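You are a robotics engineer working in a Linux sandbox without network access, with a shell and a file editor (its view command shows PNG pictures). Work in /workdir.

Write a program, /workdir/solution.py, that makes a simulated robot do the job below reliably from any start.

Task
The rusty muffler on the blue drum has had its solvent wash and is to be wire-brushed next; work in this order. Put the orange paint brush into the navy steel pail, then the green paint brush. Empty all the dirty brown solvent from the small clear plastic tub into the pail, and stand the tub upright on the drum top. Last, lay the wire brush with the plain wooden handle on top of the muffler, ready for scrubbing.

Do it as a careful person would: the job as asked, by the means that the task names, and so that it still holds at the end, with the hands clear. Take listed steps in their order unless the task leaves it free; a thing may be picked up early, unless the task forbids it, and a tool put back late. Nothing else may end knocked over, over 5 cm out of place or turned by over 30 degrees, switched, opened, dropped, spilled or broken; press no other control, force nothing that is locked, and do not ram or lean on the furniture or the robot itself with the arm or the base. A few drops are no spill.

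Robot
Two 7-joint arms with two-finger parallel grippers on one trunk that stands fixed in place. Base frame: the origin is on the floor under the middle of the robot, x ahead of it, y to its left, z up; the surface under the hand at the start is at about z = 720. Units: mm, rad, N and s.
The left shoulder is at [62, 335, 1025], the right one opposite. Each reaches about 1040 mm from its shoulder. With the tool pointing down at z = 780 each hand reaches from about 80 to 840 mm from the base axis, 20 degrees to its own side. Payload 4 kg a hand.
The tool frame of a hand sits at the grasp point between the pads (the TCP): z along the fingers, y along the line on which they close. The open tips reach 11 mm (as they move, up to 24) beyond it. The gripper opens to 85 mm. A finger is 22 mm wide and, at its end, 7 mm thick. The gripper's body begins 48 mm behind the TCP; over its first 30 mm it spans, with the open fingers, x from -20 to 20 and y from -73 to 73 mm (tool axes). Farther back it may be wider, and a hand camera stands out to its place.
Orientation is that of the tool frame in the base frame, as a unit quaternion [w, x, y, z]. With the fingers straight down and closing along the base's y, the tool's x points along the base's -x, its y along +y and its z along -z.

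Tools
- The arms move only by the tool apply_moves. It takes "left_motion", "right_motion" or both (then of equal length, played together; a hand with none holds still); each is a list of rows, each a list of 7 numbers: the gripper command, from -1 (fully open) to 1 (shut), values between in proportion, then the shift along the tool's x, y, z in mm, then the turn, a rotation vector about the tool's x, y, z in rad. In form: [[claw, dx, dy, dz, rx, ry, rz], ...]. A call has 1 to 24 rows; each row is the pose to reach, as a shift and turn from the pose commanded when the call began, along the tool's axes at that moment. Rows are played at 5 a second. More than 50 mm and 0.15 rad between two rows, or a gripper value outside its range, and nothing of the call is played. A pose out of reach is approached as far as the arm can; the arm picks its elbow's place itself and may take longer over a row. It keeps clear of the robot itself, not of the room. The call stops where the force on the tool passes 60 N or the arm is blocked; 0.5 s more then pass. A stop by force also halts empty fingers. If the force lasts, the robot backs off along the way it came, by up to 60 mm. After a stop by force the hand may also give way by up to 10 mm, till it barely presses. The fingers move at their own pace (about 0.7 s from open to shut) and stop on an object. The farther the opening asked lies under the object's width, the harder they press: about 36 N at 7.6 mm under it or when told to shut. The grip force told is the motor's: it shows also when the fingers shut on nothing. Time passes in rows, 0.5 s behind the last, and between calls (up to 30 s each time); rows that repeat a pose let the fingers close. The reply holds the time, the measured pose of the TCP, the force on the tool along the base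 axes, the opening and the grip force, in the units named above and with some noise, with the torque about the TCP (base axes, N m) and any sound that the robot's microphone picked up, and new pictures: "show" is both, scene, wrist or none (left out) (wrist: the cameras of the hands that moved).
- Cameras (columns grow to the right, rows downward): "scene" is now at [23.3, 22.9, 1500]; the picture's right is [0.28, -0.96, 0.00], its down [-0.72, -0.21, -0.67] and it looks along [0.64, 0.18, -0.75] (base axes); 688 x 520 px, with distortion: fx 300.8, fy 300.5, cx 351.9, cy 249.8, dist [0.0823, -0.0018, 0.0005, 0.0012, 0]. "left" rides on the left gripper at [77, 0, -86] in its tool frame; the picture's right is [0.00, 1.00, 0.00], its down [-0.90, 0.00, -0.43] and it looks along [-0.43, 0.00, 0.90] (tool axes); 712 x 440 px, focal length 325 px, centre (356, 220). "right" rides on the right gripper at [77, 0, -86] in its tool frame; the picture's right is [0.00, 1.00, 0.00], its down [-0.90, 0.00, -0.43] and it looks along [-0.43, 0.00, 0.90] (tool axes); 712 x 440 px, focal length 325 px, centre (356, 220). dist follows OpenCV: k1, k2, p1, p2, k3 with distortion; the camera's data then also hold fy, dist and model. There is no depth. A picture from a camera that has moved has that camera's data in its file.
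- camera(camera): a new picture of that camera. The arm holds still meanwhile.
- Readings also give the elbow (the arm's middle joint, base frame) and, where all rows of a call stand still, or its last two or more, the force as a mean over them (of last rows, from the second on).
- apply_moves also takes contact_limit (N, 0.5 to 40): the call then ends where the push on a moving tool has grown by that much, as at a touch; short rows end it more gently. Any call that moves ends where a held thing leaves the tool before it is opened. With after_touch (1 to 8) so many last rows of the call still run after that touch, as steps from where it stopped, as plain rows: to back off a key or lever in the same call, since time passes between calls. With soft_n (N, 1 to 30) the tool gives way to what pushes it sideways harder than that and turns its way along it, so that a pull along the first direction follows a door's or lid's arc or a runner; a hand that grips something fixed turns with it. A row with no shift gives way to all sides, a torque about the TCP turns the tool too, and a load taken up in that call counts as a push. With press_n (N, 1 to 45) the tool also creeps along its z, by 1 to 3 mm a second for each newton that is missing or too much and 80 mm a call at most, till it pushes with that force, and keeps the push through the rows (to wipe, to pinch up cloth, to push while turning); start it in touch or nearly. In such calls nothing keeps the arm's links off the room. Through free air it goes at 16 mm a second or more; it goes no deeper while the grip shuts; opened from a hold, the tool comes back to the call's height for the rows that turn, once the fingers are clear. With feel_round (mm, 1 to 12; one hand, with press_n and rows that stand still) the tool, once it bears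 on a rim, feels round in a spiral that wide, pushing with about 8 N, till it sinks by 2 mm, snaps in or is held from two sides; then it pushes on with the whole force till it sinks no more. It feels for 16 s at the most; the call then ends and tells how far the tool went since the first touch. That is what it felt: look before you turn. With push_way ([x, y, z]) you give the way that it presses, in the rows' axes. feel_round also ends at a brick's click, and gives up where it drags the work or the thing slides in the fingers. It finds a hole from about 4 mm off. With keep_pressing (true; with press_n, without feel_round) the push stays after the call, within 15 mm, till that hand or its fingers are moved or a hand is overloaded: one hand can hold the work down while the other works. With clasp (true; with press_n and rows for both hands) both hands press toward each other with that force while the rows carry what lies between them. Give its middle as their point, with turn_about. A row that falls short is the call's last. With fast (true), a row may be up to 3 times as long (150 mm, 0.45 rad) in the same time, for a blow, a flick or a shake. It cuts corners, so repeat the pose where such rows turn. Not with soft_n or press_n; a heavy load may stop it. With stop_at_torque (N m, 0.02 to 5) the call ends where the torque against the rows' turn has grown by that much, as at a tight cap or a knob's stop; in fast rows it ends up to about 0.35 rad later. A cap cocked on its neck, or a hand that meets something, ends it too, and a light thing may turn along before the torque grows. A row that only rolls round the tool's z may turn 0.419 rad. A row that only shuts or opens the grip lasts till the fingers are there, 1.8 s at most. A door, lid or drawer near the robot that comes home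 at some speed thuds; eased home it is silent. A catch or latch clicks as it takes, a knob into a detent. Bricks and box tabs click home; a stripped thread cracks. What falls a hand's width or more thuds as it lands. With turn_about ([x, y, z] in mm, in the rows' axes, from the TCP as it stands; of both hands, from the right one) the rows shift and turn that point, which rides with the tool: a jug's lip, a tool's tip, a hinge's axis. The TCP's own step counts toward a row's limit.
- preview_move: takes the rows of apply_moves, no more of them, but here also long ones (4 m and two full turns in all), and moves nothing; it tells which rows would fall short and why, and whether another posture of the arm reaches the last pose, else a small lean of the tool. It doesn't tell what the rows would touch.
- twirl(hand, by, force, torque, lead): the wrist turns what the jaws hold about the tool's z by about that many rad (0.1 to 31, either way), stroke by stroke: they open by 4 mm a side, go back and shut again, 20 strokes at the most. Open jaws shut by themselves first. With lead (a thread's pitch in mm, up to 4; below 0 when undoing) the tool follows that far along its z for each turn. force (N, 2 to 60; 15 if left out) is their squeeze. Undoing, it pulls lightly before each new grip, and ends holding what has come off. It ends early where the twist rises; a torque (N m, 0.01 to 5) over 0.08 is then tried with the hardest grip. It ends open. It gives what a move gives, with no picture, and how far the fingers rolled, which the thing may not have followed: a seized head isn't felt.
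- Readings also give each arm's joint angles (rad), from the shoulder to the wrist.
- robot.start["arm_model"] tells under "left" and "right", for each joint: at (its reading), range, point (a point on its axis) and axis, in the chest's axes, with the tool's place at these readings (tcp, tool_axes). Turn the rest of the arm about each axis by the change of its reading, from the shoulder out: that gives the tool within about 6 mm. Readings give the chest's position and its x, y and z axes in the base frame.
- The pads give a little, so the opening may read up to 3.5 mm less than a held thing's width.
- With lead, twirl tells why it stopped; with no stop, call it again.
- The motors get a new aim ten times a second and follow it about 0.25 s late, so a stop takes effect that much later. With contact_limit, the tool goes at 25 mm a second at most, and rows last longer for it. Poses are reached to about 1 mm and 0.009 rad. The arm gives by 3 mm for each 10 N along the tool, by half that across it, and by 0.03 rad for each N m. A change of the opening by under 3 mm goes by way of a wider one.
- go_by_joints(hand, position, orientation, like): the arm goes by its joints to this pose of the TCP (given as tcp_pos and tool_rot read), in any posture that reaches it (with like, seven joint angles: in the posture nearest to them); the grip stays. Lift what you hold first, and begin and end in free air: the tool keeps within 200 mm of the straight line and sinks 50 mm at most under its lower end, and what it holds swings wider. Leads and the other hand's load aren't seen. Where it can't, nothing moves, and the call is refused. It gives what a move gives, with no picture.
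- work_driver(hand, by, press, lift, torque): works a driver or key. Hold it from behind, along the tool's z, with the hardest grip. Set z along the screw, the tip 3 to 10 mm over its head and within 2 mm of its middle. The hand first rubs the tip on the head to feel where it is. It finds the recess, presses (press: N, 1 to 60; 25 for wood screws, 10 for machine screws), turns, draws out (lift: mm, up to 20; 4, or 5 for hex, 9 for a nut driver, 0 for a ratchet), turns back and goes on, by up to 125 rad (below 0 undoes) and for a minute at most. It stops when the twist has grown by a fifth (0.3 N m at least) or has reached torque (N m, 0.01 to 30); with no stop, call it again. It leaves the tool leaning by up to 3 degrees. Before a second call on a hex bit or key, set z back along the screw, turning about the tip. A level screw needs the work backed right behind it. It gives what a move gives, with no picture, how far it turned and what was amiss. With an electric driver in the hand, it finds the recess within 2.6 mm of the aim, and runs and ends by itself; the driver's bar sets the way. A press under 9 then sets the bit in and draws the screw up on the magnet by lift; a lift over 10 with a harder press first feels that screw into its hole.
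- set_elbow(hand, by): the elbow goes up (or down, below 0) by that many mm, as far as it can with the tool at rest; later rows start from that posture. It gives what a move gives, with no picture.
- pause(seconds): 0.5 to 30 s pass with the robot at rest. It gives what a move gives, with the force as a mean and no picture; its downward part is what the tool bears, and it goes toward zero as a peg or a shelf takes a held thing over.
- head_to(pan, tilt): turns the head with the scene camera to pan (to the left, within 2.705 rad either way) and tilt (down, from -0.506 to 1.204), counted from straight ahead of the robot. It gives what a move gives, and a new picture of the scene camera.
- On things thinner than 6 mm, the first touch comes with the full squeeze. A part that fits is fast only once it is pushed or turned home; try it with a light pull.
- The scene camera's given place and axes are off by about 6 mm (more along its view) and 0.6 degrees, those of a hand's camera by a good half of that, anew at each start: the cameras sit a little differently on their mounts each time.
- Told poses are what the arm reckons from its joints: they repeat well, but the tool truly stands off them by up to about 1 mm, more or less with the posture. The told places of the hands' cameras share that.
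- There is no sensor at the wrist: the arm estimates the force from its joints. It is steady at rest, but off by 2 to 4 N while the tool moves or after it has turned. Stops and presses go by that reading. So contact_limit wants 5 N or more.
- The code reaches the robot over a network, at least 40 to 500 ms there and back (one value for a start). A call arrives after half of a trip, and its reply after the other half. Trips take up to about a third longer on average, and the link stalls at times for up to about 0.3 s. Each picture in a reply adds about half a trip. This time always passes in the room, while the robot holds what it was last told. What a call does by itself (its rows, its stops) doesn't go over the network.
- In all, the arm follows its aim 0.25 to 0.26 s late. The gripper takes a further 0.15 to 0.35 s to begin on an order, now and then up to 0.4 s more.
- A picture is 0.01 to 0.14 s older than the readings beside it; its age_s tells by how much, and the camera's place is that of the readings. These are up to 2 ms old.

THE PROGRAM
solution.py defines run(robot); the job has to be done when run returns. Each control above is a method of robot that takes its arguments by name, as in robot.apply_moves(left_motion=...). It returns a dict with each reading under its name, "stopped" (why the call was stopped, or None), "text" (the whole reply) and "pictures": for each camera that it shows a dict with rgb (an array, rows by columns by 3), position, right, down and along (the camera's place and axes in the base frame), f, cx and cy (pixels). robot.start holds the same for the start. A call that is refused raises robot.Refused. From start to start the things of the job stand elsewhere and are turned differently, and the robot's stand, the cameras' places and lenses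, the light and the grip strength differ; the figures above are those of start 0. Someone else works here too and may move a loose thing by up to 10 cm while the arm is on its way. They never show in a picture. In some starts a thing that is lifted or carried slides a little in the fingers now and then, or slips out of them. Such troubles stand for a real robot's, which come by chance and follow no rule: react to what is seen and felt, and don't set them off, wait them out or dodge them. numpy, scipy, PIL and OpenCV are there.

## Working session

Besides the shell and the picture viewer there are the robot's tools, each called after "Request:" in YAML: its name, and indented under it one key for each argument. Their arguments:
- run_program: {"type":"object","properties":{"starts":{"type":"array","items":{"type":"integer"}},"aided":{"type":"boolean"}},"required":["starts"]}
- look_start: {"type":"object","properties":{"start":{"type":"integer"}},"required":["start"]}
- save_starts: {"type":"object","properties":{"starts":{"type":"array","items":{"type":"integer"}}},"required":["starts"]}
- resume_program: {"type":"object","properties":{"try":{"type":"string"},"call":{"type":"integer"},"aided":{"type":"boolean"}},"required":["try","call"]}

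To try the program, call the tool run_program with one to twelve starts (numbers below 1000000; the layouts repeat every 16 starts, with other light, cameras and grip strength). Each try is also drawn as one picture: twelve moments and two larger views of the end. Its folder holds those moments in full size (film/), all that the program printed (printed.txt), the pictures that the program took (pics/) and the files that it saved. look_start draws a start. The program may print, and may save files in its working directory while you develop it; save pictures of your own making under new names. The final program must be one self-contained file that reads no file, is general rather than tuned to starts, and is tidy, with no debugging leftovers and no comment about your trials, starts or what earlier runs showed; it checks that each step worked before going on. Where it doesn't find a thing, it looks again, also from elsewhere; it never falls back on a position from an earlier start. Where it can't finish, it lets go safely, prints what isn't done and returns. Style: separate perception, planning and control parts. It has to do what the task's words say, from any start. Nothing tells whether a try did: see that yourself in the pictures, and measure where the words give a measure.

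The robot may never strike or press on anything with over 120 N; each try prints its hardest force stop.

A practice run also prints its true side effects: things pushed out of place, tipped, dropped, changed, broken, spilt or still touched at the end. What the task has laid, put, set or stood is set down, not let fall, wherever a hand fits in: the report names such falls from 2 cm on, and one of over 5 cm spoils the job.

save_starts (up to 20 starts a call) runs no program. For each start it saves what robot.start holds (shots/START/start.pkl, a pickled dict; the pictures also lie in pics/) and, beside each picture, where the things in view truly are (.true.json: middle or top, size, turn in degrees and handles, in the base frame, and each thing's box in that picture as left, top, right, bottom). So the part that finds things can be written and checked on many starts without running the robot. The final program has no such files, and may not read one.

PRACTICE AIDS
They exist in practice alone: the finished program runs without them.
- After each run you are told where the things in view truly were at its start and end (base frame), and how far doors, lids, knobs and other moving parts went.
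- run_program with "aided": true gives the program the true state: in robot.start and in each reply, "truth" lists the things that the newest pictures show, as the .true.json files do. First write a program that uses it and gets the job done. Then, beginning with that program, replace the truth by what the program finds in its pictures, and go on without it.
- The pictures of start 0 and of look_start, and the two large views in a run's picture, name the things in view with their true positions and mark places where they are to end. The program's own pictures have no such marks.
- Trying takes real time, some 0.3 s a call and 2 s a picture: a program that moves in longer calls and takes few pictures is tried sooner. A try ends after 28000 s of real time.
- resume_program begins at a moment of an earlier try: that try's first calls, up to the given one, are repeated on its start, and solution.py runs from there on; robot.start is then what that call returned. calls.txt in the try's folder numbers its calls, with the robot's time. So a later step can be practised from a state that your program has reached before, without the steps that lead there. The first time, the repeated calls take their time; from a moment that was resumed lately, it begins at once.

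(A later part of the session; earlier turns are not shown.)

View /workdir/runs/007_start0/film.png

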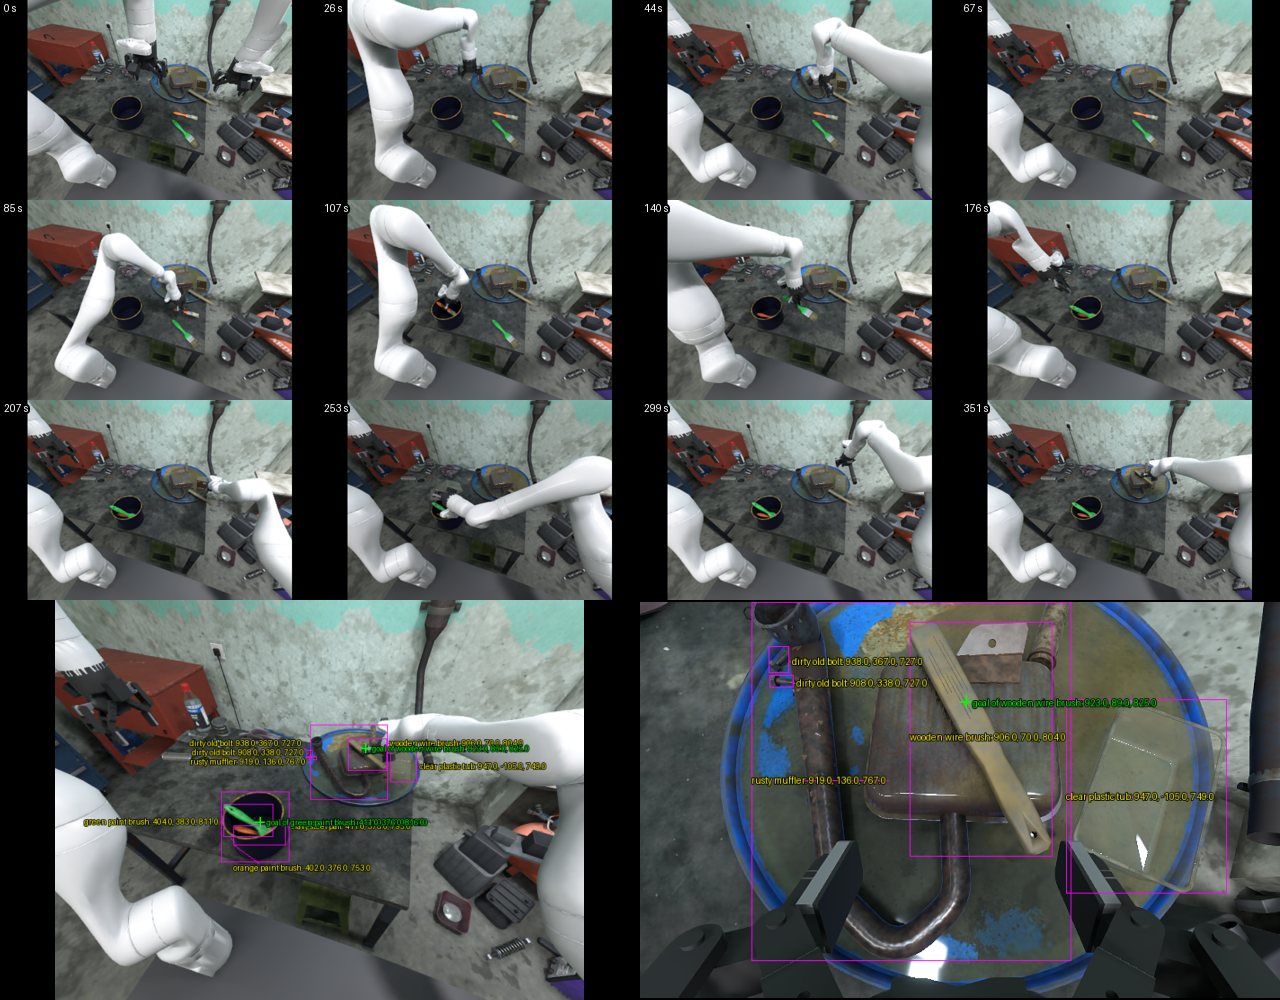

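```bash
cd /workdir; cut -c1-190 runs/007_start0/log.txt | sed -n 1,175p
```

```text
   > locate drum [927.4 107.2 733.0 yaw -0.0 slope -0.0] 0.69/1.00 0.0s
   > cheapest 5 left cost 0.00+0.00 end [506.5 192.2 1030.0 yaw -125.0 slope 8.0] 0.0s
1 11.4 R J [400.0, -459.4, 1139.8] op 85.2 f [-2.8, 1.2, 3.6] q [-0.4, 0.2, 0.0, 1.4, -0.1, 1.7, -1.1] 
2 14.7 L J [506.7, 191.8, 1030.2] op 85.2 f [-1.8, -1.3, -1.4] q [0.4, 0.4, 0.0, 1.5, 0.1, 1.3, 1.8] 
3 camera {'camera': 'left'}
   > cheapest 5 left cost 0.00+0.00 end [461.3 352.5 1030.0 yaw -55.0 slope -30.0] 0.0s
4 18.0 L J [461.5, 352.6, 1030.1] op 85.2 f [-0.7, -1.2, -3.4] q [-0.3, 0.2, 0.1, 1.9, -0.6, 1.1, 1.7] 
5 camera {'camera': 'left'}
   > cheapest 5 left cost 0.00+0.00 end [555.4 245.6 1030.0 yaw 20.0 slope -0.0] 0.0s
6 25.6 L J [555.3, 245.7, 1029.7] op 85.2 f [1.4, 0.3, -3.3] q [0.2, 0.5, 0.0, 1.3, -0.0, 1.4, -0.5] 
7 camera {'camera': 'left'}
   > cheapest 5 left cost 0.00+0.00 end [534.4 255.4 1030.0 yaw 110.0 slope -0.0] 0.0s
8 31.2 L J [533.9, 255.3, 1029.7] op 85.2 f [-0.2, -1.9, -1.0] q [0.2, 0.4, 0.0, 1.4, 0.0, 1.3, -2.1] 
9 camera {'camera': 'left'}
   > mount_correction [-1.814, 0.051, -2.275, -0.04, -0.312, -0.116] 0.5s
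   > cheapest 5 right cost 0.00+0.08 end [506.5 27.8 1030.0 yaw 125.0 slope 8.0] 0.0s
10 36.4 L J [399.9, 620.0, 1139.7] op 85.2 f [-0.1, -2.8, -3.0] q [-0.8, 0.4, -0.0, 1.1, -0.1, 1.8, -0.8] 
11 44.5 R J [506.3, 28.0, 1029.9] op 85.2 f [0.5, -1.8, 1.4] q [0.7, 0.7, -0.1, 1.0, 0.2, 1.5, 1.4] 
12 camera {'camera': 'right'}
   > cheapest 5 right cost 0.00+0.00 end [461.3 -132.5 1030.0 yaw 55.0 slope -30.0] 0.0s
13 48.2 R J [462.0, -132.9, 1030.1] op 85.2 f [-1.8, 0.1, 5.8] q [0.1, 0.1, -0.2, 2.0, -0.5, 0.7, 1.0] 
14 camera {'camera': 'right'}
   > cheapest 5 right cost 0.00+0.08 end [555.4 -25.6 1030.0 yaw -20.0 slope -0.0] 0.0s
15 55.0 R J [555.4, -25.4, 1030.3] op 85.2 f [-3.0, -1.0, 4.0] q [0.5, 0.7, -0.1, 0.9, 0.1, 1.5, -0.9] 
16 camera {'camera': 'right'}
   > cheapest 5 right cost 0.00+0.01 end [534.4 -35.4 1030.0 yaw -110.0 slope -0.0] 0.0s
17 60.6 R J [534.5, -35.4, 1029.9] op 85.2 f [-2.1, -0.4, -0.2] q [0.6, 0.6, 0.0, 1.0, -0.0, 1.5, -2.5] 
18 camera {'camera': 'right'}
   > mount_correction [0.235, 1.929, -8.117, -0.277, 0.004, 0.101] 0.4s
   > locate pail None 0.0s
   > locate pail None 0.0s
   > locate pail None 0.0s
   > locate pail None 0.0s
   > locate pail [411.4 374.0 868.0 yaw 0.0 slope -0.0] 0.35/0.35 0.0s
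   > locate orange paint brush [550.0 -3.8 726.0 yaw -89.7 slope -0.0] 0.87/1.00 0.2s
   > locate green paint brush [415.8 -24.8 726.0 yaw -126.2 slope -0.0] 0.82/1.00 0.3s
   > cheapest 1000 left cost 1.68+0.14 end [433.7 397.0 834.7 yaw 100.0 slope -27.0] 0.4s
19 67.1 R J [399.7, -460.5, 1140.1] op 85.2 f [-1.4, -0.4, 3.7] q [-0.5, 0.2, 0.0, 1.4, -0.1, 1.7, -1.1] 
20 71.2 L J [549.6, 56.6, 1029.4] op 85.2 f [-0.4, -0.5, -0.8] q [0.0, 0.6, -0.5, 1.3, -0.2, 1.2, -1.9] 
21 73.0 L M6 [549.4, 43.3, 857.4] op 85.2 f [-0.8, -2.1, -1.3] q [0.0, 0.8, -0.5, 1.6, -0.1, 0.7, -1.8] 
22 74.7 L M2 [549.4, 43.5, 857.4] op 50.4 f [-0.5, -2.1, -1.4] q [0.0, 0.8, -0.4, 1.6, -0.1, 0.7, -1.8] 
23 camera {'camera': 'left'}
   > locate orange paint brush [550.0 2.8 726.0 yaw -89.9 slope -0.0] 0.90/1.00 0.0s
24 76.5 L M4 [549.5, 27.5, 792.0] op 50.4 f [-1.7, -0.3, -0.7] q [0.1, 0.9, -0.4, 1.6, -0.2, 0.6, -1.8] 
25 camera {'camera': 'left'}
   > locate orange paint brush [549.9 2.7 726.0 yaw -90.0 slope -0.0] 0.88/1.00 0.0s
26 79.6 L F8 [550.8, 12.9, 746.5] op 50.4 f [2.7, 0.1, 0.6] q [0.1, 1.0, -0.4, 1.6, -0.2, 0.5, -1.8] 
27 camera {'camera': 'left'}
   > locate orange paint brush [550.0 3.2 726.0 yaw -89.9 slope -0.0] 0.90/1.00 0.0s
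28 81.6 L M2 [551.0, 13.0, 746.8] op 18.4 f [2.6, 0.0, -0.3] q [0.1, 1.0, -0.4, 1.6, -0.2, 0.5, -1.8] 
      T orange paint brush [551.0, -14.0, 726.0] -91.0 0 [720.0, 733.0]
29 82.7 L M2 [551.0, 13.0, 746.8] op 18.4 f [2.9, -0.2, -0.3] q [0.1, 1.0, -0.4, 1.6, -0.2, 0.5, -1.8] 
30 camera {'camera': 'left'}
31 85.0 L M7 [550.9, 13.3, 786.9] op 18.4 f [1.4, 0.5, -2.3] q [0.1, 0.9, -0.4, 1.6, -0.2, 0.6, -1.8] 
      T orange paint brush [551.0, -14.0, 766.0] -91.0 0 [760.0, 773.0]
32 camera {'camera': 'left'}
   > cheapest 100 left cost 1.29+0.11 end [433.7 396.9 834.6 yaw 100.0 slope -27.0] 0.1s
33 89.5 L M17 [508.5, 154.4, 979.5] op 18.4 f [1.0, -1.1, -1.7] q [-0.1, 0.4, -0.4, 1.6, -0.1, 1.0, -1.8] 
      T orange paint brush [509.0, 130.0, 956.0] -88.0 7 [938.0, 974.0]
34 93.5 L M17 [433.4, 396.8, 1013.0] op 18.4 f [-1.5, -0.7, -1.8] q [0.0, 0.3, -0.2, 1.7, 0.5, 1.3, -2.1] 
      T orange paint brush [433.0, 396.0, 979.0] -81.0 52 [902.0, 1056.0]
35 camera {'camera': 'left'}
      T orange paint brush [433.0, 396.0, 979.0] -81.0 52 [901.0, 1056.0]
   > locate pail [410.9 377.5 868.0 yaw 0.0 slope -0.0] 0.43/0.58 0.0s
36 94.9 L M2 [432.7, 401.0, 1013.6] op 18.4 f [-1.4, -0.9, -4.1] q [0.0, 0.3, -0.2, 1.7, 0.5, 1.3, -2.1] 
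      T orange paint brush [432.0, 400.0, 980.0] -82.0 52 [902.0, 1057.0]
37 99.6 L F15 [433.3, 400.6, 924.9] op 18.4 f [2.1, 1.4, 3.6] q [0.0, 0.4, -0.2, 1.9, 0.6, 1.1, -2.3] 
      T orange paint brush [432.0, 400.0, 891.0] -83.0 52 [813.0, 968.0]
38 camera {'camera': 'left'}
   > locate pail [410.6 378.1 868.0 yaw 0.0 slope -0.0] 0.43/0.48 0.0s
39 103.5 L F11 [433.3, 400.8, 859.4] op 18.4 f [0.1, -0.1, -0.6] q [0.1, 0.5, -0.1, 2.0, 0.7, 0.9, -2.4] 
      T orange paint brush [433.0, 400.0, 825.0] -82.0 52 [747.0, 903.0]
40 camera {'camera': 'left'}
   > locate pail [411.3 378.4 868.0 yaw 0.0 slope -0.0] 0.39/0.43 0.0s
41 107.1 L F13 [433.3, 401.5, 834.5] op 18.4 f [-1.9, -0.2, -2.0] q [0.1, 0.6, -0.1, 2.0, 0.7, 0.9, -2.5] 
      T orange paint brush [433.0, 401.0, 800.0] -81.0 52 [723.0, 878.0]
42 camera {'camera': 'left'}
43 108.9 L M2 [433.3, 401.5, 834.5] op 36.8 f [-2.6, 0.3, -2.3] q [0.1, 0.6, -0.1, 2.0, 0.7, 0.9, -2.5] 
      T orange paint brush [402.0, 376.0, 753.0] -81.0 17 [720.0, 786.0]
44 110.6 L M5 [434.9, 390.5, 856.9] op 36.8 f [-1.5, -1.3, -2.2] q [0.1, 0.6, -0.1, 2.0, 0.6, 0.9, -2.4] 
45 112.6 L M7 [435.6, 390.0, 978.1] op 36.8 f [-1.5, 0.7, 0.2] q [0.1, 0.3, -0.2, 1.8, 0.5, 1.3, -2.2] 
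   > cheapest 106 left cost 0.00+0.00 end [387.9 323.2 1064.9 yaw 67.1 slope -15.0] 0.0s
   > cheapest 4 left cost 0.00+0.01 end [435.6 390.0 1030.0 yaw 100.3 slope -26.7] 0.0s
46 114.2 L M2 [435.4, 390.1, 1029.9] op 36.8 f [-0.7, -0.8, -2.4] q [0.0, 0.3, -0.2, 1.7, 0.5, 1.4, -2.1] 
47 116.9 L J [387.5, 323.2, 1064.9] op 36.8 f [0.1, -1.8, -1.5] q [0.1, 0.0, -0.2, 1.8, 0.3, 1.3, -1.5] 
48 118.7 L M2 [387.8, 323.1, 1064.6] op 84.8 f [-0.7, -1.3, 0.0] q [0.1, 0.0, -0.2, 1.8, 0.3, 1.3, -1.5] 
49 camera {'camera': 'left'}
   > locate pail [411.2 375.5 868.0 yaw 0.0 slope -0.0] 0.99/1.00 0.0s
   > shows_in_pail True 0.0s
   > cheapest 605 left cost 0.91+0.42 end [380.6 399.7 847.2 yaw 100.0 slope -37.0] 0.3s
50 122.1 L J [437.6, 5.0, 1029.7] op 84.8 f [-0.2, -0.7, 0.6] q [0.6, 0.5, 0.2, 1.3, -0.3, 1.4, -1.4] 
51 124.0 L M6 [432.8, -1.8, 856.5] op 84.8 f [-1.2, 0.9, -0.4] q [0.6, 0.7, 0.1, 1.6, -0.4, 0.9, -1.2] 
52 125.5 L M2 [431.9, -1.8, 856.8] op 50.0 f [-1.2, 0.6, -1.1] q [0.6, 0.7, 0.1, 1.6, -0.4, 0.9, -1.2] 
53 camera {'camera': 'left'}
   > locate green paint brush [415.7 -23.0 726.0 yaw -125.6 slope -0.0] 0.68/0.91 0.0s
54 127.2 L M4 [424.5, -10.9, 791.4] op 50.0 f [0.3, -1.7, -1.3] q [0.6, 0.8, 0.1, 1.7, -0.5, 0.8, -1.2] 
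55 camera {'camera': 'left'}
   > locate green paint brush [416.8 -21.3 726.0 yaw -125.9 slope -0.0] 0.74/0.88 0.0s
56 130.3 L F8 [420.9, -15.9, 746.5] op 50.0 f [-1.7, 0.4, -1.2] q [0.6, 0.8, 0.0, 1.7, -0.5, 0.7, -1.2] 
57 camera {'camera': 'left'}
   > locate green paint brush [418.2 -18.8 726.0 yaw -126.0 slope -0.0] 0.69/0.81 0.0s
58 132.2 L M2 [421.5, -16.2, 747.0] op 20.8 f [-1.5, 0.3, 0.2] q [0.6, 0.8, 0.0, 1.7, -0.5, 0.7, -1.2] 
      T green paint brush [415.0, -25.0, 726.0] -126.0 0 [720.0, 733.0]
59 133.3 L M2 [421.5, -16.2, 747.0] op 20.8 f [-1.3, 0.2, 0.4] q [0.6, 0.8, 0.0, 1.7, -0.5, 0.7, -1.2] 
60 camera {'camera': 'left'}
61 135.7 L M7 [421.2, -16.2, 787.3] op 20.8 f [-1.7, 0.5, 0.4] q [0.7, 0.8, 0.1, 1.7, -0.5, 0.8, -1.2] 
      T green paint brush [415.0, -25.0, 766.0] -126.0 0 [760.0, 773.0]
62 camera {'camera': 'left'}
   > cheapest 25 left cost 0.97+0.37 end [380.8 398.4 845.6 yaw 100.0 slope -37.0] 0.1s
63 140.3 L M18 [403.3, 154.0, 986.7] op 20.8 f [-1.3, -0.1, -2.4] q [0.6, 0.2, 0.3, 1.8, -0.2, 1.1, -1.5] 
      T green paint brush [401.0, 146.0, 964.0] -108.0 9 [939.0, 989.0]
64 144.6 L M18 [379.0, 398.7, 1023.7] op 20.8 f [-2.8, 1.7, -0.2] q [0.7, 0.2, 0.5, 1.9, 0.5, 1.3, -2.2] 
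      T green paint brush [378.0, 408.0, 1002.0] -81.0 51 [903.0, 1100.0]
65 camera {'camera': 'left'}
   > locate pail None 0.22/0.30 0.0s
   > locate pail None 0.0s
66 146.0 L M2 [381.6, 397.5, 1025.1] op 20.8 f [-1.3, -0.2, -1.3] q [0.7, 0.3, 0.5, 1.9, 0.5, 1.3, -2.2] 
      T green paint brush [380.0, 407.0, 1003.0] -81.0 52 [904.0, 1102.0]
67 150.7 L F15 [380.3, 398.7, 935.0] op 20.8 f [-0.3, 0.1, 0.7] q [0.7, 0.4, 0.5, 2.0, 0.5, 1.1, -2.3] 
      T green paint brush [379.0, 408.0, 913.0] -81.0 52 [814.0, 1012.0]
68 camera {'camera': 'left'}
   > locate pail [411.0 378.0 868.0 yaw 0.0 slope -0.0] 0.35/0.43 0.0s
69 154.6 L F11 [380.7, 400.6, 870.7] op 20.8 f [-1.9, 2.8, -1.2] q [0.7, 0.6, 0.5, 2.1, 0.5, 0.9, -2.3] 
      T green paint brush [379.0, 410.0, 849.0] -81.0 52 [750.0, 948.0]
70 camera {'camera': 'left'}
   > locate pail [410.4 378.7 868.0 yaw 0.0 slope -0.0] 0.36/0.44 0.0s
71 157.6 L F13 [381.3, 401.0, 853.6] op 20.8 f [0.4, -3.2, 0.0] q [0.6, 0.6, 0.5, 2.1, 0.5, 0.8, -2.3] STOP stopped in row 10 (left hand): the force on the tool changed by as much as was ask
      T green paint brush [380.0, 409.0, 833.0] -81.0 45 [743.0, 924.0]
72 camera {'camera': 'left'}
73 159.5 L M2 [380.0, 400.4, 853.5] op 36.8 f [1.8, -1.3, -2.2] q [0.7, 0.6, 0.5, 2.1, 0.5, 0.8, -2.3] 
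      T green paint brush [388.0, 379.0, 814.0] -80.0 46 [724.0, 905.0]
74 161.2 L M5 [383.1, 386.6, 873.7] op 36.8 f [0.9, -0.9, -0.4] q [0.7, 0.6, 0.5, 2.1, 0.4, 0.9, -2.3] 
75 163.1 L M6 [383.2, 387.0, 978.9] op 36.8 f [0.6, -0.3, -1.8] q [0.7, 0.3, 0.5, 1.9, 0.5, 1.2, -2.2] 
   > cheapest 108 left cost 0.00+0.00 end [374.2 426.4 1064.9 yaw -52.8 slope -15.0] 0.0s
   > cheapest 4 left cost 0.00+0.05 end [383.2 387.0 1030.0 yaw 100.4 slope -36.9] 0.0s
76 164.5 L M2 [383.4, 386.0, 1029.0] op 36.8 f [2.0, -1.4, 0.6] q [0.7, 0.3, 0.5, 1.9, 0.5, 1.4, -2.2] 
77 176.0 L J [374.3, 426.3, 1064.9] op 36.8 f [4.8, -1.5, 0.6] q [-0.2, 0.0, 0.4, 1.8, -0.3, 1.3, 1.5] 
78 177.7 L M2 [374.3, 426.2, 1065.0] op 84.8 f [4.7, -1.7, 0.8] q [-0.2, 0.0, 0.4, 1.8, -0.3, 1.3, 1.5] 
79 camera {'camera': 'left'}
   > locate pail [411.9 374.6 868.0 yaw 0.0 slope -0.0] 0.93/1.00 0.0s
   > shows_in_pail True 0.0s
   > cheapest 30 right cost 0.50+0.00 end [775.4 -37.7 1022.7 yaw 22.6 slope -30.0] 0.0s
80 185.8 L J [400.2, 619.9, 1140.0] op 84.8 f [2.5, -2.1, 0.2] q [-0.8, 0.4, -0.0, 1.1, -0.1, 1.8, -0.8] 
81 189.9 R J [775.4, -36.9, 1030.7] op 85.2 f [-2.7, -0.7, 4.7] q [0.4, 0.8, 0.0, 0.8, -0.0, 1.0, 0.0] 
82 191.0 R M2 [775.6, -38.2, 1022.2] op 85.2 f [-3.5, -0.2, 5.8] q [0.4, 0.8, 0.0, 0.8, -0.0, 1.0, 0.0] 
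83 camera {'camera': 'right'}
   > locate drum [952.2 98.1 733.0 yaw -0.0 slope -0.0] 0.48/0.57 0.0s
   > locate muffler [922.3 90.9 754.5 yaw 23.9 slope -0.0] 0.83/0.95 0.4s
   > locate wire brush [758.5 -107.2 720.0 yaw 62.4 slope -0.0] 0.90/0.93 0.3s
   > locate tub of solvent [925.7 -117.0 720.0 yaw 1.7 slope -0.0] 0.80/1.00 0.2s
   > cheapest 330 right cost 0.50+1.46 end [372.2 360.6 1048.3 yaw 168.1 slope 43.8] 0.2s
84 196.0 R J [828.0, -178.4, 1029.7] op 85.2 f [-1.2, 0.3, 5.6] q [0.2, 0.7, -0.1, 1.4, 0.6, 0.2, -0.8] 
85 197.9 R M6 [853.3, -176.2, 875.7] op 85.2 f [-2.5, -0.3, 4.6] q [0.4, 0.9, 0.2, 1.4, 0.5, -0.1, -0.9] 
86 199.8 R M2 [853.0, -176.3, 875.4] op 32.4 f [-2.8, -0.2, 5.2] q [0.4, 0.9, 0.2, 1.4, 0.5, -0.1, -0.9] 
87 camera {'camera': 'right'}
   > locate tub of solvent [928.2 -115.8 720.0 yaw 1.6 slope -0.0] 0.71/0.79 0.0s
88 201.6 R M4 [896.4, -168.2, 809.8] op 32.4 f [-1.9, -1.1, 5.8] q [0.3, 1.1, 0.2, 1.2, 0.5, -0.1, -0.9] 
89 camera {'camera': 'right'}
   > locate tub of solvent [929.1 -115.8 720.0 yaw 1.7 slope -0.0] 0.51/0.66 0.0s
90 204.9 R F9 [925.8, -166.1, 764.9] op 32.4 f [0.6, 0.5, 0.1] q [0.3, 1.2, 0.2, 1.0, 0.5, -0.1, -0.9] 
91 camera {'camera': 'right'}
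   > locate tub of solvent [929.3 -114.9 720.0 yaw 1.7 slope -0.0] 0.49/0.59 0.0s
92 206.8 R M2 [925.8, -165.7, 765.3] op 2.8 f [-0.5, 1.8, 0.7] q [0.3, 1.2, 0.2, 1.0, 0.5, -0.1, -0.9] 
93 207.9 R M2 [925.8, -165.7, 765.3] op 2.8 f [0.3, 1.9, -0.1] q [0.3, 1.2, 0.2, 1.0, 0.5, -0.1, -0.9] 
94 camera {'camera': 'right'}
95 209.9 R M5 [925.8, -166.0, 790.4] op 2.8 f [-1.0, 1.7, -2.2] q [0.3, 1.2, 0.1, 1.1, 0.5, -0.0, -0.8] 
      T clear plastic tub [926.0, -116.0, 774.0] -88.0 0 [745.0, 803.0]
96 camera {'camera': 'right'}
97 213.5 R M13 [793.2, -180.9, 1000.6] op 2.8 f [0.8, 1.3, -0.3] q [0.3, 0.6, 0.1, 1.6, 0.5, 0.1, -0.8] 
      T clear plastic tub [793.0, -130.0, 984.0] -88.0 0 [955.0, 1014.0]
98 camera {'camera': 'left'}
      T clear plastic tub [793.0, -131.0, 984.0] -88.0 0 [955.0, 1014.0]
   > locate pail None 0.69/1.00 0.0s
   > locate pail None 0.0s
   > cheapest 6 right cost 0.00+1.38 end [372.2 360.6 1048.3 yaw 168.1 slope 43.8] 0.1s
```

```bash
cd /workdir; sed -n '176,$p' runs/007_start0/log.txt | sed 's/ q \[[^]]*\]//' | cut -c1-170; ls runs/007_start0/pics | grep png | tr '\n' ' '; cat dev/mont.py
```

```text
99 217.3 R M14 [623.6, 30.9, 997.4] op 2.8 f [0.1, 1.0, -1.4] 
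      T clear plastic tub [600.0, 75.0, 981.0] -60.0 0 [952.0, 1011.0]
100 220.8 R M14 [452.8, 239.8, 996.6] op 2.8 f [-1.0, 1.3, -2.5] 
      T clear plastic tub [411.0, 267.0, 981.0] -32.0 0 [951.0, 1010.0]
101 camera {'camera': 'right'}
      T clear plastic tub [411.0, 267.0, 981.0] -32.0 0 [951.0, 1011.0]
102 226.4 R M23 [514.7, 333.6, 1050.3] op 2.8 f [2.0, 1.7, -2.9] 
      T green paint brush [404.0, 383.0, 811.0] -90.0 40 [727.0, 895.0]
      T clear plastic tub [486.0, 310.0, 1013.0] 28.0 45 [924.0, 1102.0]
103 camera {'camera': 'right'}
104 camera {'camera': 'left'}
   > locate pail [411.6 375.1 868.0 yaw 0.0 slope -0.0] 0.72/1.00 0.0s
105 228.0 R M2 [515.0, 334.6, 1049.9] op 2.8 f [1.6, 1.1, -3.1] 
      T clear plastic tub [487.0, 310.0, 1013.0] 29.0 45 [923.0, 1102.0]
106 232.1 R M17 [507.0, 363.8, 1052.7] op 2.8 f [1.5, 0.3, -3.5] 
      T clear plastic tub [491.0, 332.0, 1014.0] 47.0 54 [918.0, 1109.0]
107 236.9 R M17 [488.5, 386.5, 1056.1] op 2.8 f [3.9, 3.7, -3.9] 
      T clear plastic tub [487.0, 352.0, 1016.0] 68.0 63 [916.0, 1116.0]
108 241.1 R M17 [461.9, 397.4, 1057.1] op 2.8 f [3.6, 2.1, -2.9] 
      T clear plastic tub [476.0, 366.0, 1018.0] 90.0 75 [916.0, 1119.0]
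109 camera {'camera': 'right'}
110 camera {'camera': 'left'}
111 247.2 R M24 [416.4, 388.2, 1058.8] op 2.8 f [5.2, -0.6, -3.3] 
      T clear plastic tub [449.0, 366.0, 1024.0] 121.0 95 [925.0, 1124.0]
112 253.4 R M24 [372.1, 360.8, 1048.6] op 2.8 f [5.5, 2.7, -4.5] 
      T clear plastic tub [416.0, 349.0, 1024.0] 147.0 118 [925.0, 1123.0]
113 258.1 R M20 [372.1, 360.8, 1048.7] op 2.8 f [6.1, 2.1, -5.5] 
      T clear plastic tub [416.0, 349.0, 1024.0] 147.0 118 [925.0, 1124.0]
114 camera {'camera': 'right'}
115 263.1 R M19 [475.7, 393.0, 1056.9] op 2.8 f [2.8, 1.9, -3.7] 
      T clear plastic tub [483.0, 360.0, 1017.0] 80.0 70 [916.0, 1119.0]
116 267.6 R M19 [508.6, 310.6, 1044.9] op 2.8 f [1.7, -0.3, -1.6] 
      T clear plastic tub [473.0, 295.0, 1009.0] 15.0 38 [927.0, 1092.0]
117 272.1 R M19 [452.4, 240.8, 995.5] op 2.8 f [0.6, 2.6, -0.4] 
      T clear plastic tub [410.0, 269.0, 979.0] -32.0 0 [950.0, 1009.0]
118 275.5 R M14 [622.6, 29.9, 997.5] op 2.8 f [-1.1, 0.2, -2.6] 
      T clear plastic tub [599.0, 74.0, 981.0] -60.0 0 [952.0, 1010.0]
119 279.0 R M14 [792.4, -182.3, 1000.9] op 2.8 f [-1.0, 2.0, 0.2] 
      T clear plastic tub [792.0, -132.0, 984.0] -88.0 0 [955.0, 1014.0]
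120 camera {'camera': 'right'}
   > cheapest 25 right cost 1.79+0.40 end [945.8 -156.6 765.1 yaw -7.2 slope -51.5] 0.0s
121 282.9 R M14 [946.1, -157.5, 790.0] op 2.8 f [0.0, 2.5, 1.5] 
      T clear plastic tub [946.0, -107.0, 774.0] -88.0 0 [744.0, 803.0]
122 camera {'camera': 'right'}
123 287.2 R F17 [947.3, -155.5, 765.2] op 2.8 f [-0.1, -3.2, 4.7] 
      T clear plastic tub [947.0, -105.0, 749.0] -88.0 0 [720.0, 778.0]
124 289.1 R M2 [947.0, -155.6, 765.2] op 32.0 f [0.2, -2.6, -2.0] 
125 290.8 R M5 [926.3, -158.4, 773.3] op 32.0 f [2.0, -1.4, -0.4] 
126 292.7 R M6 [876.2, -166.3, 874.5] op 32.0 f [-1.4, -1.3, -2.4] 
127 camera {'camera': 'right'}
   > locate tub [950.2 -109.2 720.0 yaw 1.7 slope -0.0] 0.55/0.79 0.0s
   > cheapest 30 right cost 0.50+0.00 end [799.2 -44.3 1022.7 yaw 21.5 slope -30.0] 0.0s
   > cheapest 4 right cost 0.00+0.30 end [876.2 -166.3 1030.0 yaw -7.2 slope -51.6] 0.0s
128 295.8 R M6 [876.5, -166.1, 1028.8] op 32.0 f [-1.7, -0.7, -0.8] 
129 299.4 R J [799.0, -44.5, 1029.7] op 32.0 f [0.6, 0.9, -0.1] 
130 300.5 R M2 [799.3, -44.2, 1023.2] op 32.0 f [-1.2, -0.3, 0.1] 
131 302.4 R M2 [799.3, -44.3, 1023.4] op 84.8 f [-0.6, -1.1, 0.0] 
132 camera {'camera': 'right'}
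   > locate drum [952.0 97.4 733.0 yaw 0.0 slope -0.0] 0.45/0.59 0.0s
   > locate muffler [922.7 91.9 754.5 yaw 23.7 slope -0.0] 0.78/0.92 0.0s
   > locate wire brush [758.2 -107.2 720.0 yaw 62.4 slope -0.0] 0.96/1.00 0.0s
   > cheapest 2000 right cost 0.20+0.08 end [863.9 15.5 823.4 yaw 52.4 slope -45.0] 0.4s
133 309.5 R J [688.2, -241.5, 1030.2] op 84.8 f [-0.1, -1.8, -2.8] 
134 311.5 R M6 [699.0, -220.7, 864.1] op 84.8 f [1.0, -1.4, -1.8] 
135 313.0 R M2 [698.9, -220.6, 864.1] op 56.0 f [1.5, -0.6, -1.8] 
136 camera {'camera': 'right'}
   > locate wire brush [759.7 -104.1 720.0 yaw 62.6 slope -0.0] 0.96/1.00 0.0s
137 314.9 R M4 [717.5, -184.6, 799.5] op 56.0 f [0.2, 0.7, -1.1] 
138 camera {'camera': 'right'}
   > locate wire brush [760.2 -103.1 720.0 yaw 62.5 slope -0.0] 0.99/1.00 0.0s
139 318.3 R F9 [729.7, -162.8, 754.4] op 56.0 f [0.7, -4.3, -1.5] 
140 camera {'camera': 'right'}
   > locate wire brush [756.9 -109.1 720.0 yaw 62.3 slope -0.0] 0.69/0.77 0.0s
141 320.0 R F4 [726.4, -167.2, 754.1] op 56.0 f [-1.0, 3.0, 0.4] 
142 321.9 R M2 [726.4, -167.1, 754.4] op 22.4 f [-0.9, 2.2, 0.2] 
      T wooden wire brush [757.0, -109.0, 738.0] 62.0 0 [720.0, 756.0]
143 323.0 R M2 [726.4, -167.1, 754.4] op 22.4 f [-0.9, 2.0, 0.1] 
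144 camera {'camera': 'right'}
   > cheapest 25 right cost 0.00+0.05 end [863.8 15.6 823.4 yaw 52.3 slope -45.0] 0.0s
145 326.0 R M10 [726.3, -168.0, 873.6] op 22.4 f [-1.3, 2.4, -1.2] 
      T wooden wire brush [757.0, -110.0, 857.0] 62.0 0 [838.0, 875.0]
146 camera {'camera': 'right'}
      T wooden wire brush [757.0, -110.0, 857.0] 62.0 0 [838.0, 876.0]
147 329.4 R M12 [862.2, 17.5, 872.2] op 22.4 f [-0.9, 1.6, -0.1] 
      T wooden wire brush [902.0, 69.0, 853.0] 52.0 2 [832.0, 875.0]
      T dirty old bolt [938.0, 367.0, 727.0] -8.0 0 [720.0, 733.0]
148 camera {'camera': 'right'}
      T wooden wire brush [902.0, 68.0, 854.0] 52.0 2 [833.0, 875.0]
      T dirty old bolt [908.0, 338.0, 727.0] -70.0 0 [720.0, 733.0]
      T dirty old bolt [938.0, 367.0, 727.0] -8.0 0 [720.0, 733.0]
   > locate muffler [923.5 94.2 754.5 yaw 23.6 slope -0.0] 0.55/0.71 0.0s
149 331.2 R M4 [864.7, 17.0, 854.2] op 22.4 f [-0.8, 2.5, 0.1] 
      T wooden wire brush [905.0, 68.0, 835.0] 52.0 2 [813.0, 857.0]
      T dirty old bolt [908.0, 338.0, 727.0] -70.0 0 [720.0, 733.0]
      T dirty old bolt [938.0, 367.0, 727.0] -8.0 0 [720.0, 733.0]
150 335.9 R F20 [865.7, 17.9, 817.1] op 22.4 f [-1.4, -1.4, 2.6] 
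      T wooden wire brush [906.0, 70.0, 804.0] 52.0 2 [781.0, 826.0]
      T dirty old bolt [908.0, 338.0, 727.0] -70.0 0 [720.0, 733.0]
      T dirty old bolt [938.0, 367.0, 727.0] -8.0 0 [720.0, 733.0]
151 337.5 R M2 [865.0, 18.1, 815.5] op 56.4 f [0.4, 0.5, 0.0] 
      T wooden wire brush [906.0, 70.0, 804.0] 52.0 2 [782.0, 826.0]
      T dirty old bolt [908.0, 338.0, 727.0] -70.0 0 [720.0, 733.0]
      T dirty old bolt [938.0, 367.0, 727.0] -8.0 0 [720.0, 733.0]
152 339.2 R M5 [854.5, 4.3, 833.6] op 56.4 f [0.5, -0.9, 0.3] 
      T dirty old bolt [908.0, 338.0, 727.0] -70.0 0 [720.0, 733.0]
      T dirty old bolt [938.0, 367.0, 727.0] -8.0 0 [720.0, 733.0]
153 341.1 R M6 [825.6, -31.0, 933.4] op 56.4 f [-0.7, -0.4, -0.7] 
      T dirty old bolt [908.0, 338.0, 727.0] -70.0 0 [720.0, 733.0]
154 camera {'camera': 'right'}
   > cheapest 30 right cost 0.90+0.01 end [782.8 24.2 929.1 yaw 26.5 slope -42.0] 0.0s
   > cheapest 4 right cost 0.00+0.01 end [825.6 -31.0 1030.0 yaw 52.1 slope -45.0] 0.0s
155 343.4 R M4 [825.4, -30.7, 1030.0] op 56.4 f [2.1, -0.6, -3.3] 
156 347.2 R J [782.4, 24.5, 1030.1] op 56.4 f [0.5, -1.6, -0.2] 
157 348.7 R M4 [783.1, 24.4, 928.9] op 56.4 f [0.1, -0.7, -0.2] 
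      T dirty old bolt [938.0, 367.0, 727.0] -8.0 0 [720.0, 733.0]
158 350.1 R M2 [783.3, 24.0, 928.9] op 85.2 f [0.5, -0.6, 0.0] 
      T dirty old bolt [908.0, 338.0, 727.0] -70.0 0 [720.0, 733.0]
      T dirty old bolt [938.0, 367.0, 727.0] -8.0 0 [720.0, 733.0]
159 camera {'camera': 'right'}
      T dirty old bolt [908.0, 338.0, 727.0] -70.0 0 [720.0, 733.0]
      T dirty old bolt [938.0, 367.0, 727.0] -8.0 0 [720.0, 733.0]
real 571
000_left.png 000_right.png 000_scene.png 004_left.png 007_left.png 010_left.png 013_left.png 018_right.png 020_right.png 023_right.png 026_right.png 033_left.png 035_left.png 038_left.png 041_left.png 044_left.png 048_left.png 052_left.png 054_left.png 057_left.png 065_left.png 070_left.png 072_left.png 075_left.png 078_left.png 080_left.png 084_left.png 088_left.png 090_left.png 092_left.png 101_left.png 106_right.png 111_right.png 113_right.png 115_right.png 119_right.png 121_right.png 123_left.png 127_right.png 129_right.png 130_left.png 136_right.png 137_left.png 142_right.png 149_right.png 152_right.png 157_right.png 163_right.png 167_right.png 169_right.png 172_right.png 176_right.png 178_right.png 180_right.png 187_right.png 192_right.png import sys
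from PIL import Image, ImageDraw
out=sys.argv[1]; cols=int(sys.argv[2]); sc=float(sys.argv[3]); fs=sys.argv[4:]
ims=[Image.open(f).convert('RGB') for f in fs]
w=int(max(i.width for i in ims)*sc);h=int(max(i.height for i in ims)*sc)
rows=(len(ims)+cols-1)//cols
M=Image.new('RGB',(w*cols,h*rows))
for k,i in enumerate(ims):
    j=i.resize((int(i.width*sc),int(i.height*sc)),Image.LANCZOS)
    ImageDraw.Draw(j).text((3,3),'/'.join(fs[k].split('/')[-3:]),fill=(255,255,0))
    M.paste(j,((k%cols)*w,(k//cols)*h))
M.save(out)
```

```bash
cd /workdir/runs/007_start0/pics; python3 ../../../dev/mont.py /tmp/a.png 3 0.75 038_left.png 044_left.png 048_left.png 057_left.png 065_left.png 080_left.png 084_left.png 092_left.png 101_left.png; python3 ../../../dev/mont.py /tmp/b.png 3 0.75 115_right.png 121_right.png 123_left.png 127_right.png 129_right.png 130_left.png 136_right.png 137_left.png 142_right.png 149_right.png 152_right.png 157_right.png
```

```text
(no output)
```

View /tmp/a.png

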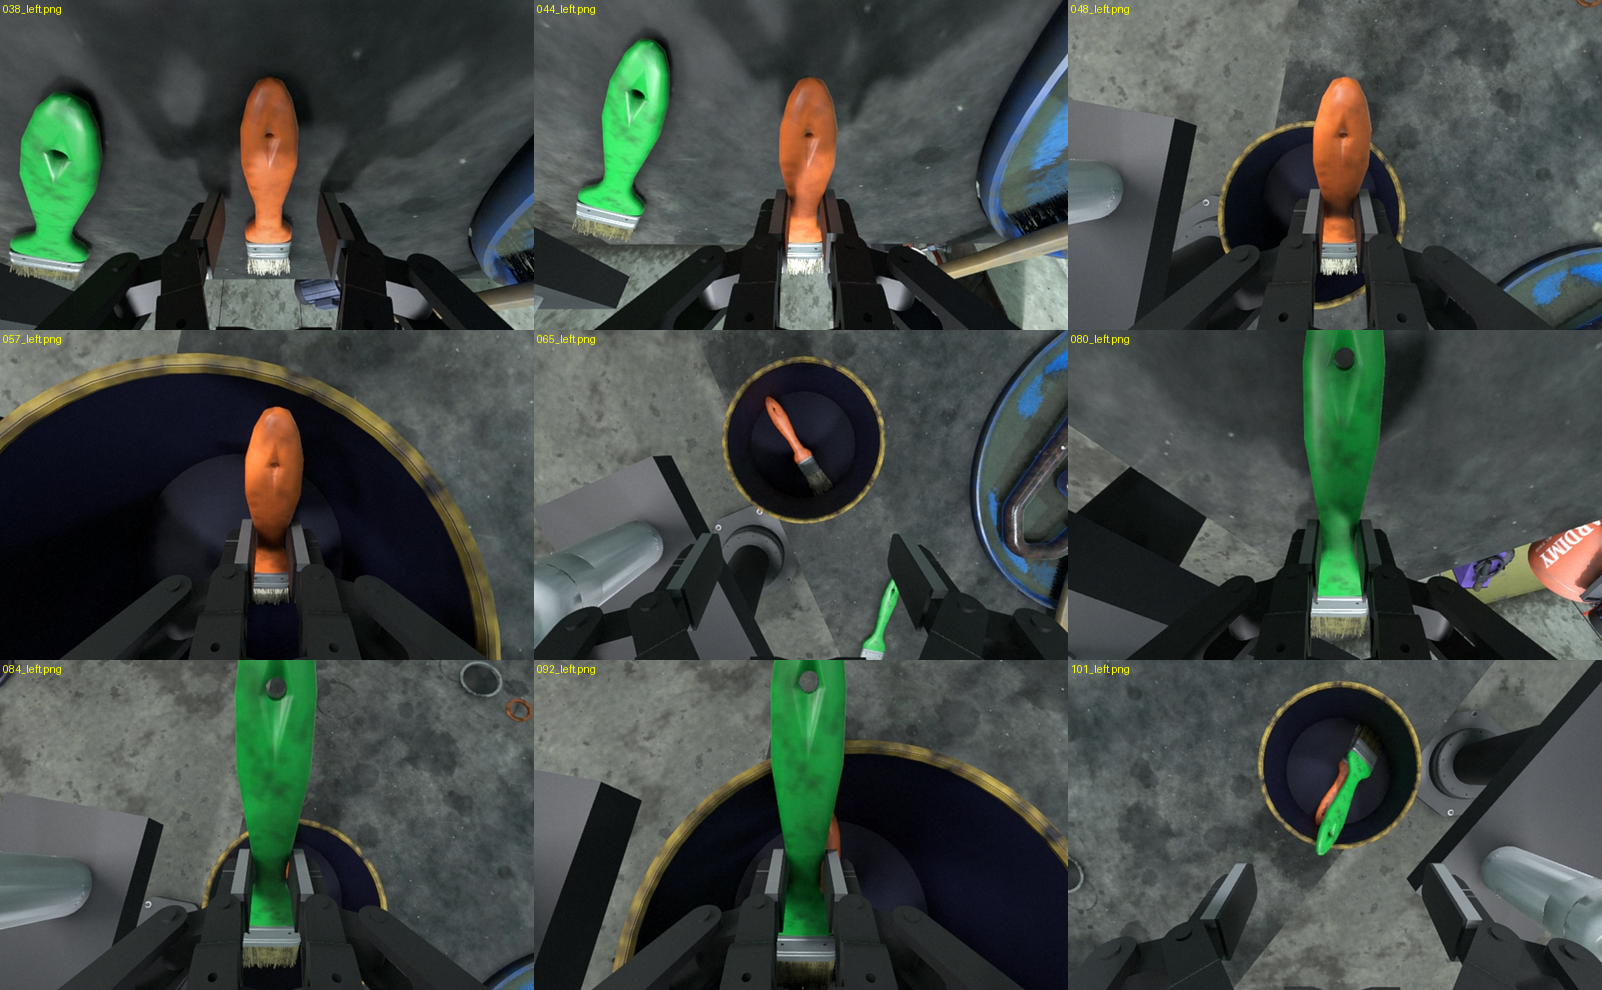

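View /tmp/b.png

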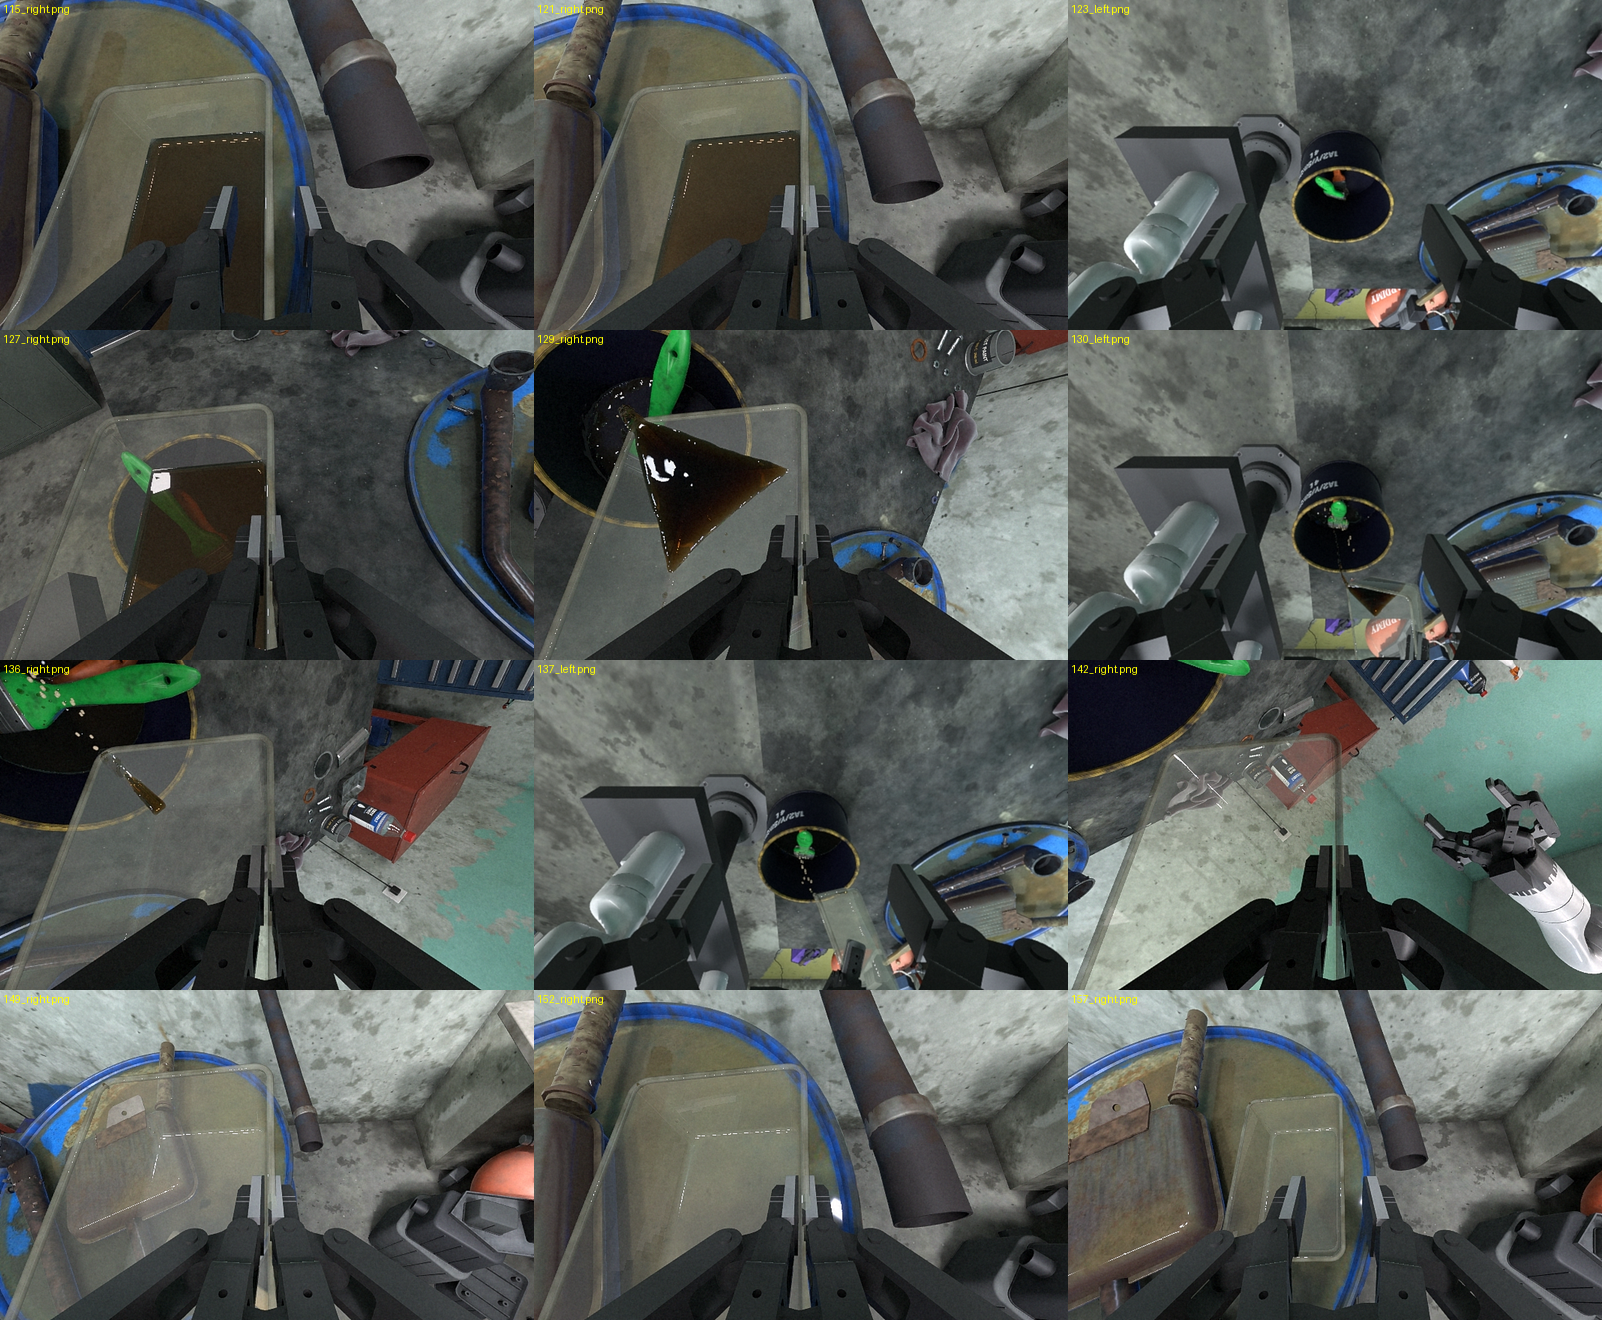

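```bash
cd /workdir; sed -n 40p runs/007_start0/views.jsonl | cut -c1-1500; sed -n 120,126p runs/007_start0/calls.txt | cut -c1-250; ls runs/007_start0; cd runs/007_start0/pics; python3 ../../../dev/mont.py /tmp/a.png 3 0.75 163_right.png 169_right.png 172_right.png 178_right.png 180_right.png 187_right.png
```

```text
{"call": 110, "cam": "left", "pos": [400.5, 708.9, 1214.8], "opening": 84.8, "tcp": [400.1, 620.0, 1140.1], "rot": [0.05, 0.705, 0.706, -0.05], "truth": [{"name": "orange paint brush", "centre": [402.0, 376.0, 753.0], "size": [187.0, 28.0, 12.0], "yaw": -81.0, "tilt": 17, "foot_top_z": [720.0, 786.0]}, {"name": "navy steel pail", "centre": [411.0, 376.0, 795.0], "size": [190.0, 190.0, 150.0], "yaw": -142.0, "tilt": 0, "foot_top_z": [720.0, 870.0]}, {"name": "green paint brush", "centre": [404.0, 383.0, 811.0], "size": [242.0, 45.0, 12.0], "yaw": -90.0, "tilt": 40, "foot_top_z": [727.0, 895.0]}, {"name": "clear plastic tub", "centre": [476.0, 366.0, 1018.0], "size": [106.0, 169.0, 58.0], "yaw": 90.0, "tilt": 75, "foot_top_z": [916.0, 1119.0]}, {"name": "wooden wire brush", "centre": [757.0, -110.0, 738.0], "size": [240.0, 29.0, 36.0], "yaw": 62.0, "tilt": 0, "foot_top_z": [720.0, 756.0]}, {"name": "rusty muffler", "centre": [919.0, 136.0, 767.0], "size": [386.0, 502.0, 94.0], "yaw": -66.0, "tilt": 0, "foot_top_z": [720.0, 814.0]}], "where": ["empty_tub", "look"]}
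120 279.2 s camera
121 282.9 s apply_moves
122 283.1 s camera
123 287.2 s apply_moves
124 289.1 s apply_moves
125 290.8 s apply_moves
126 292.7 s apply_moves
calls.txt
film
film.png
log.txt
pics
printed.txt
solution.py
views.jsonl
```

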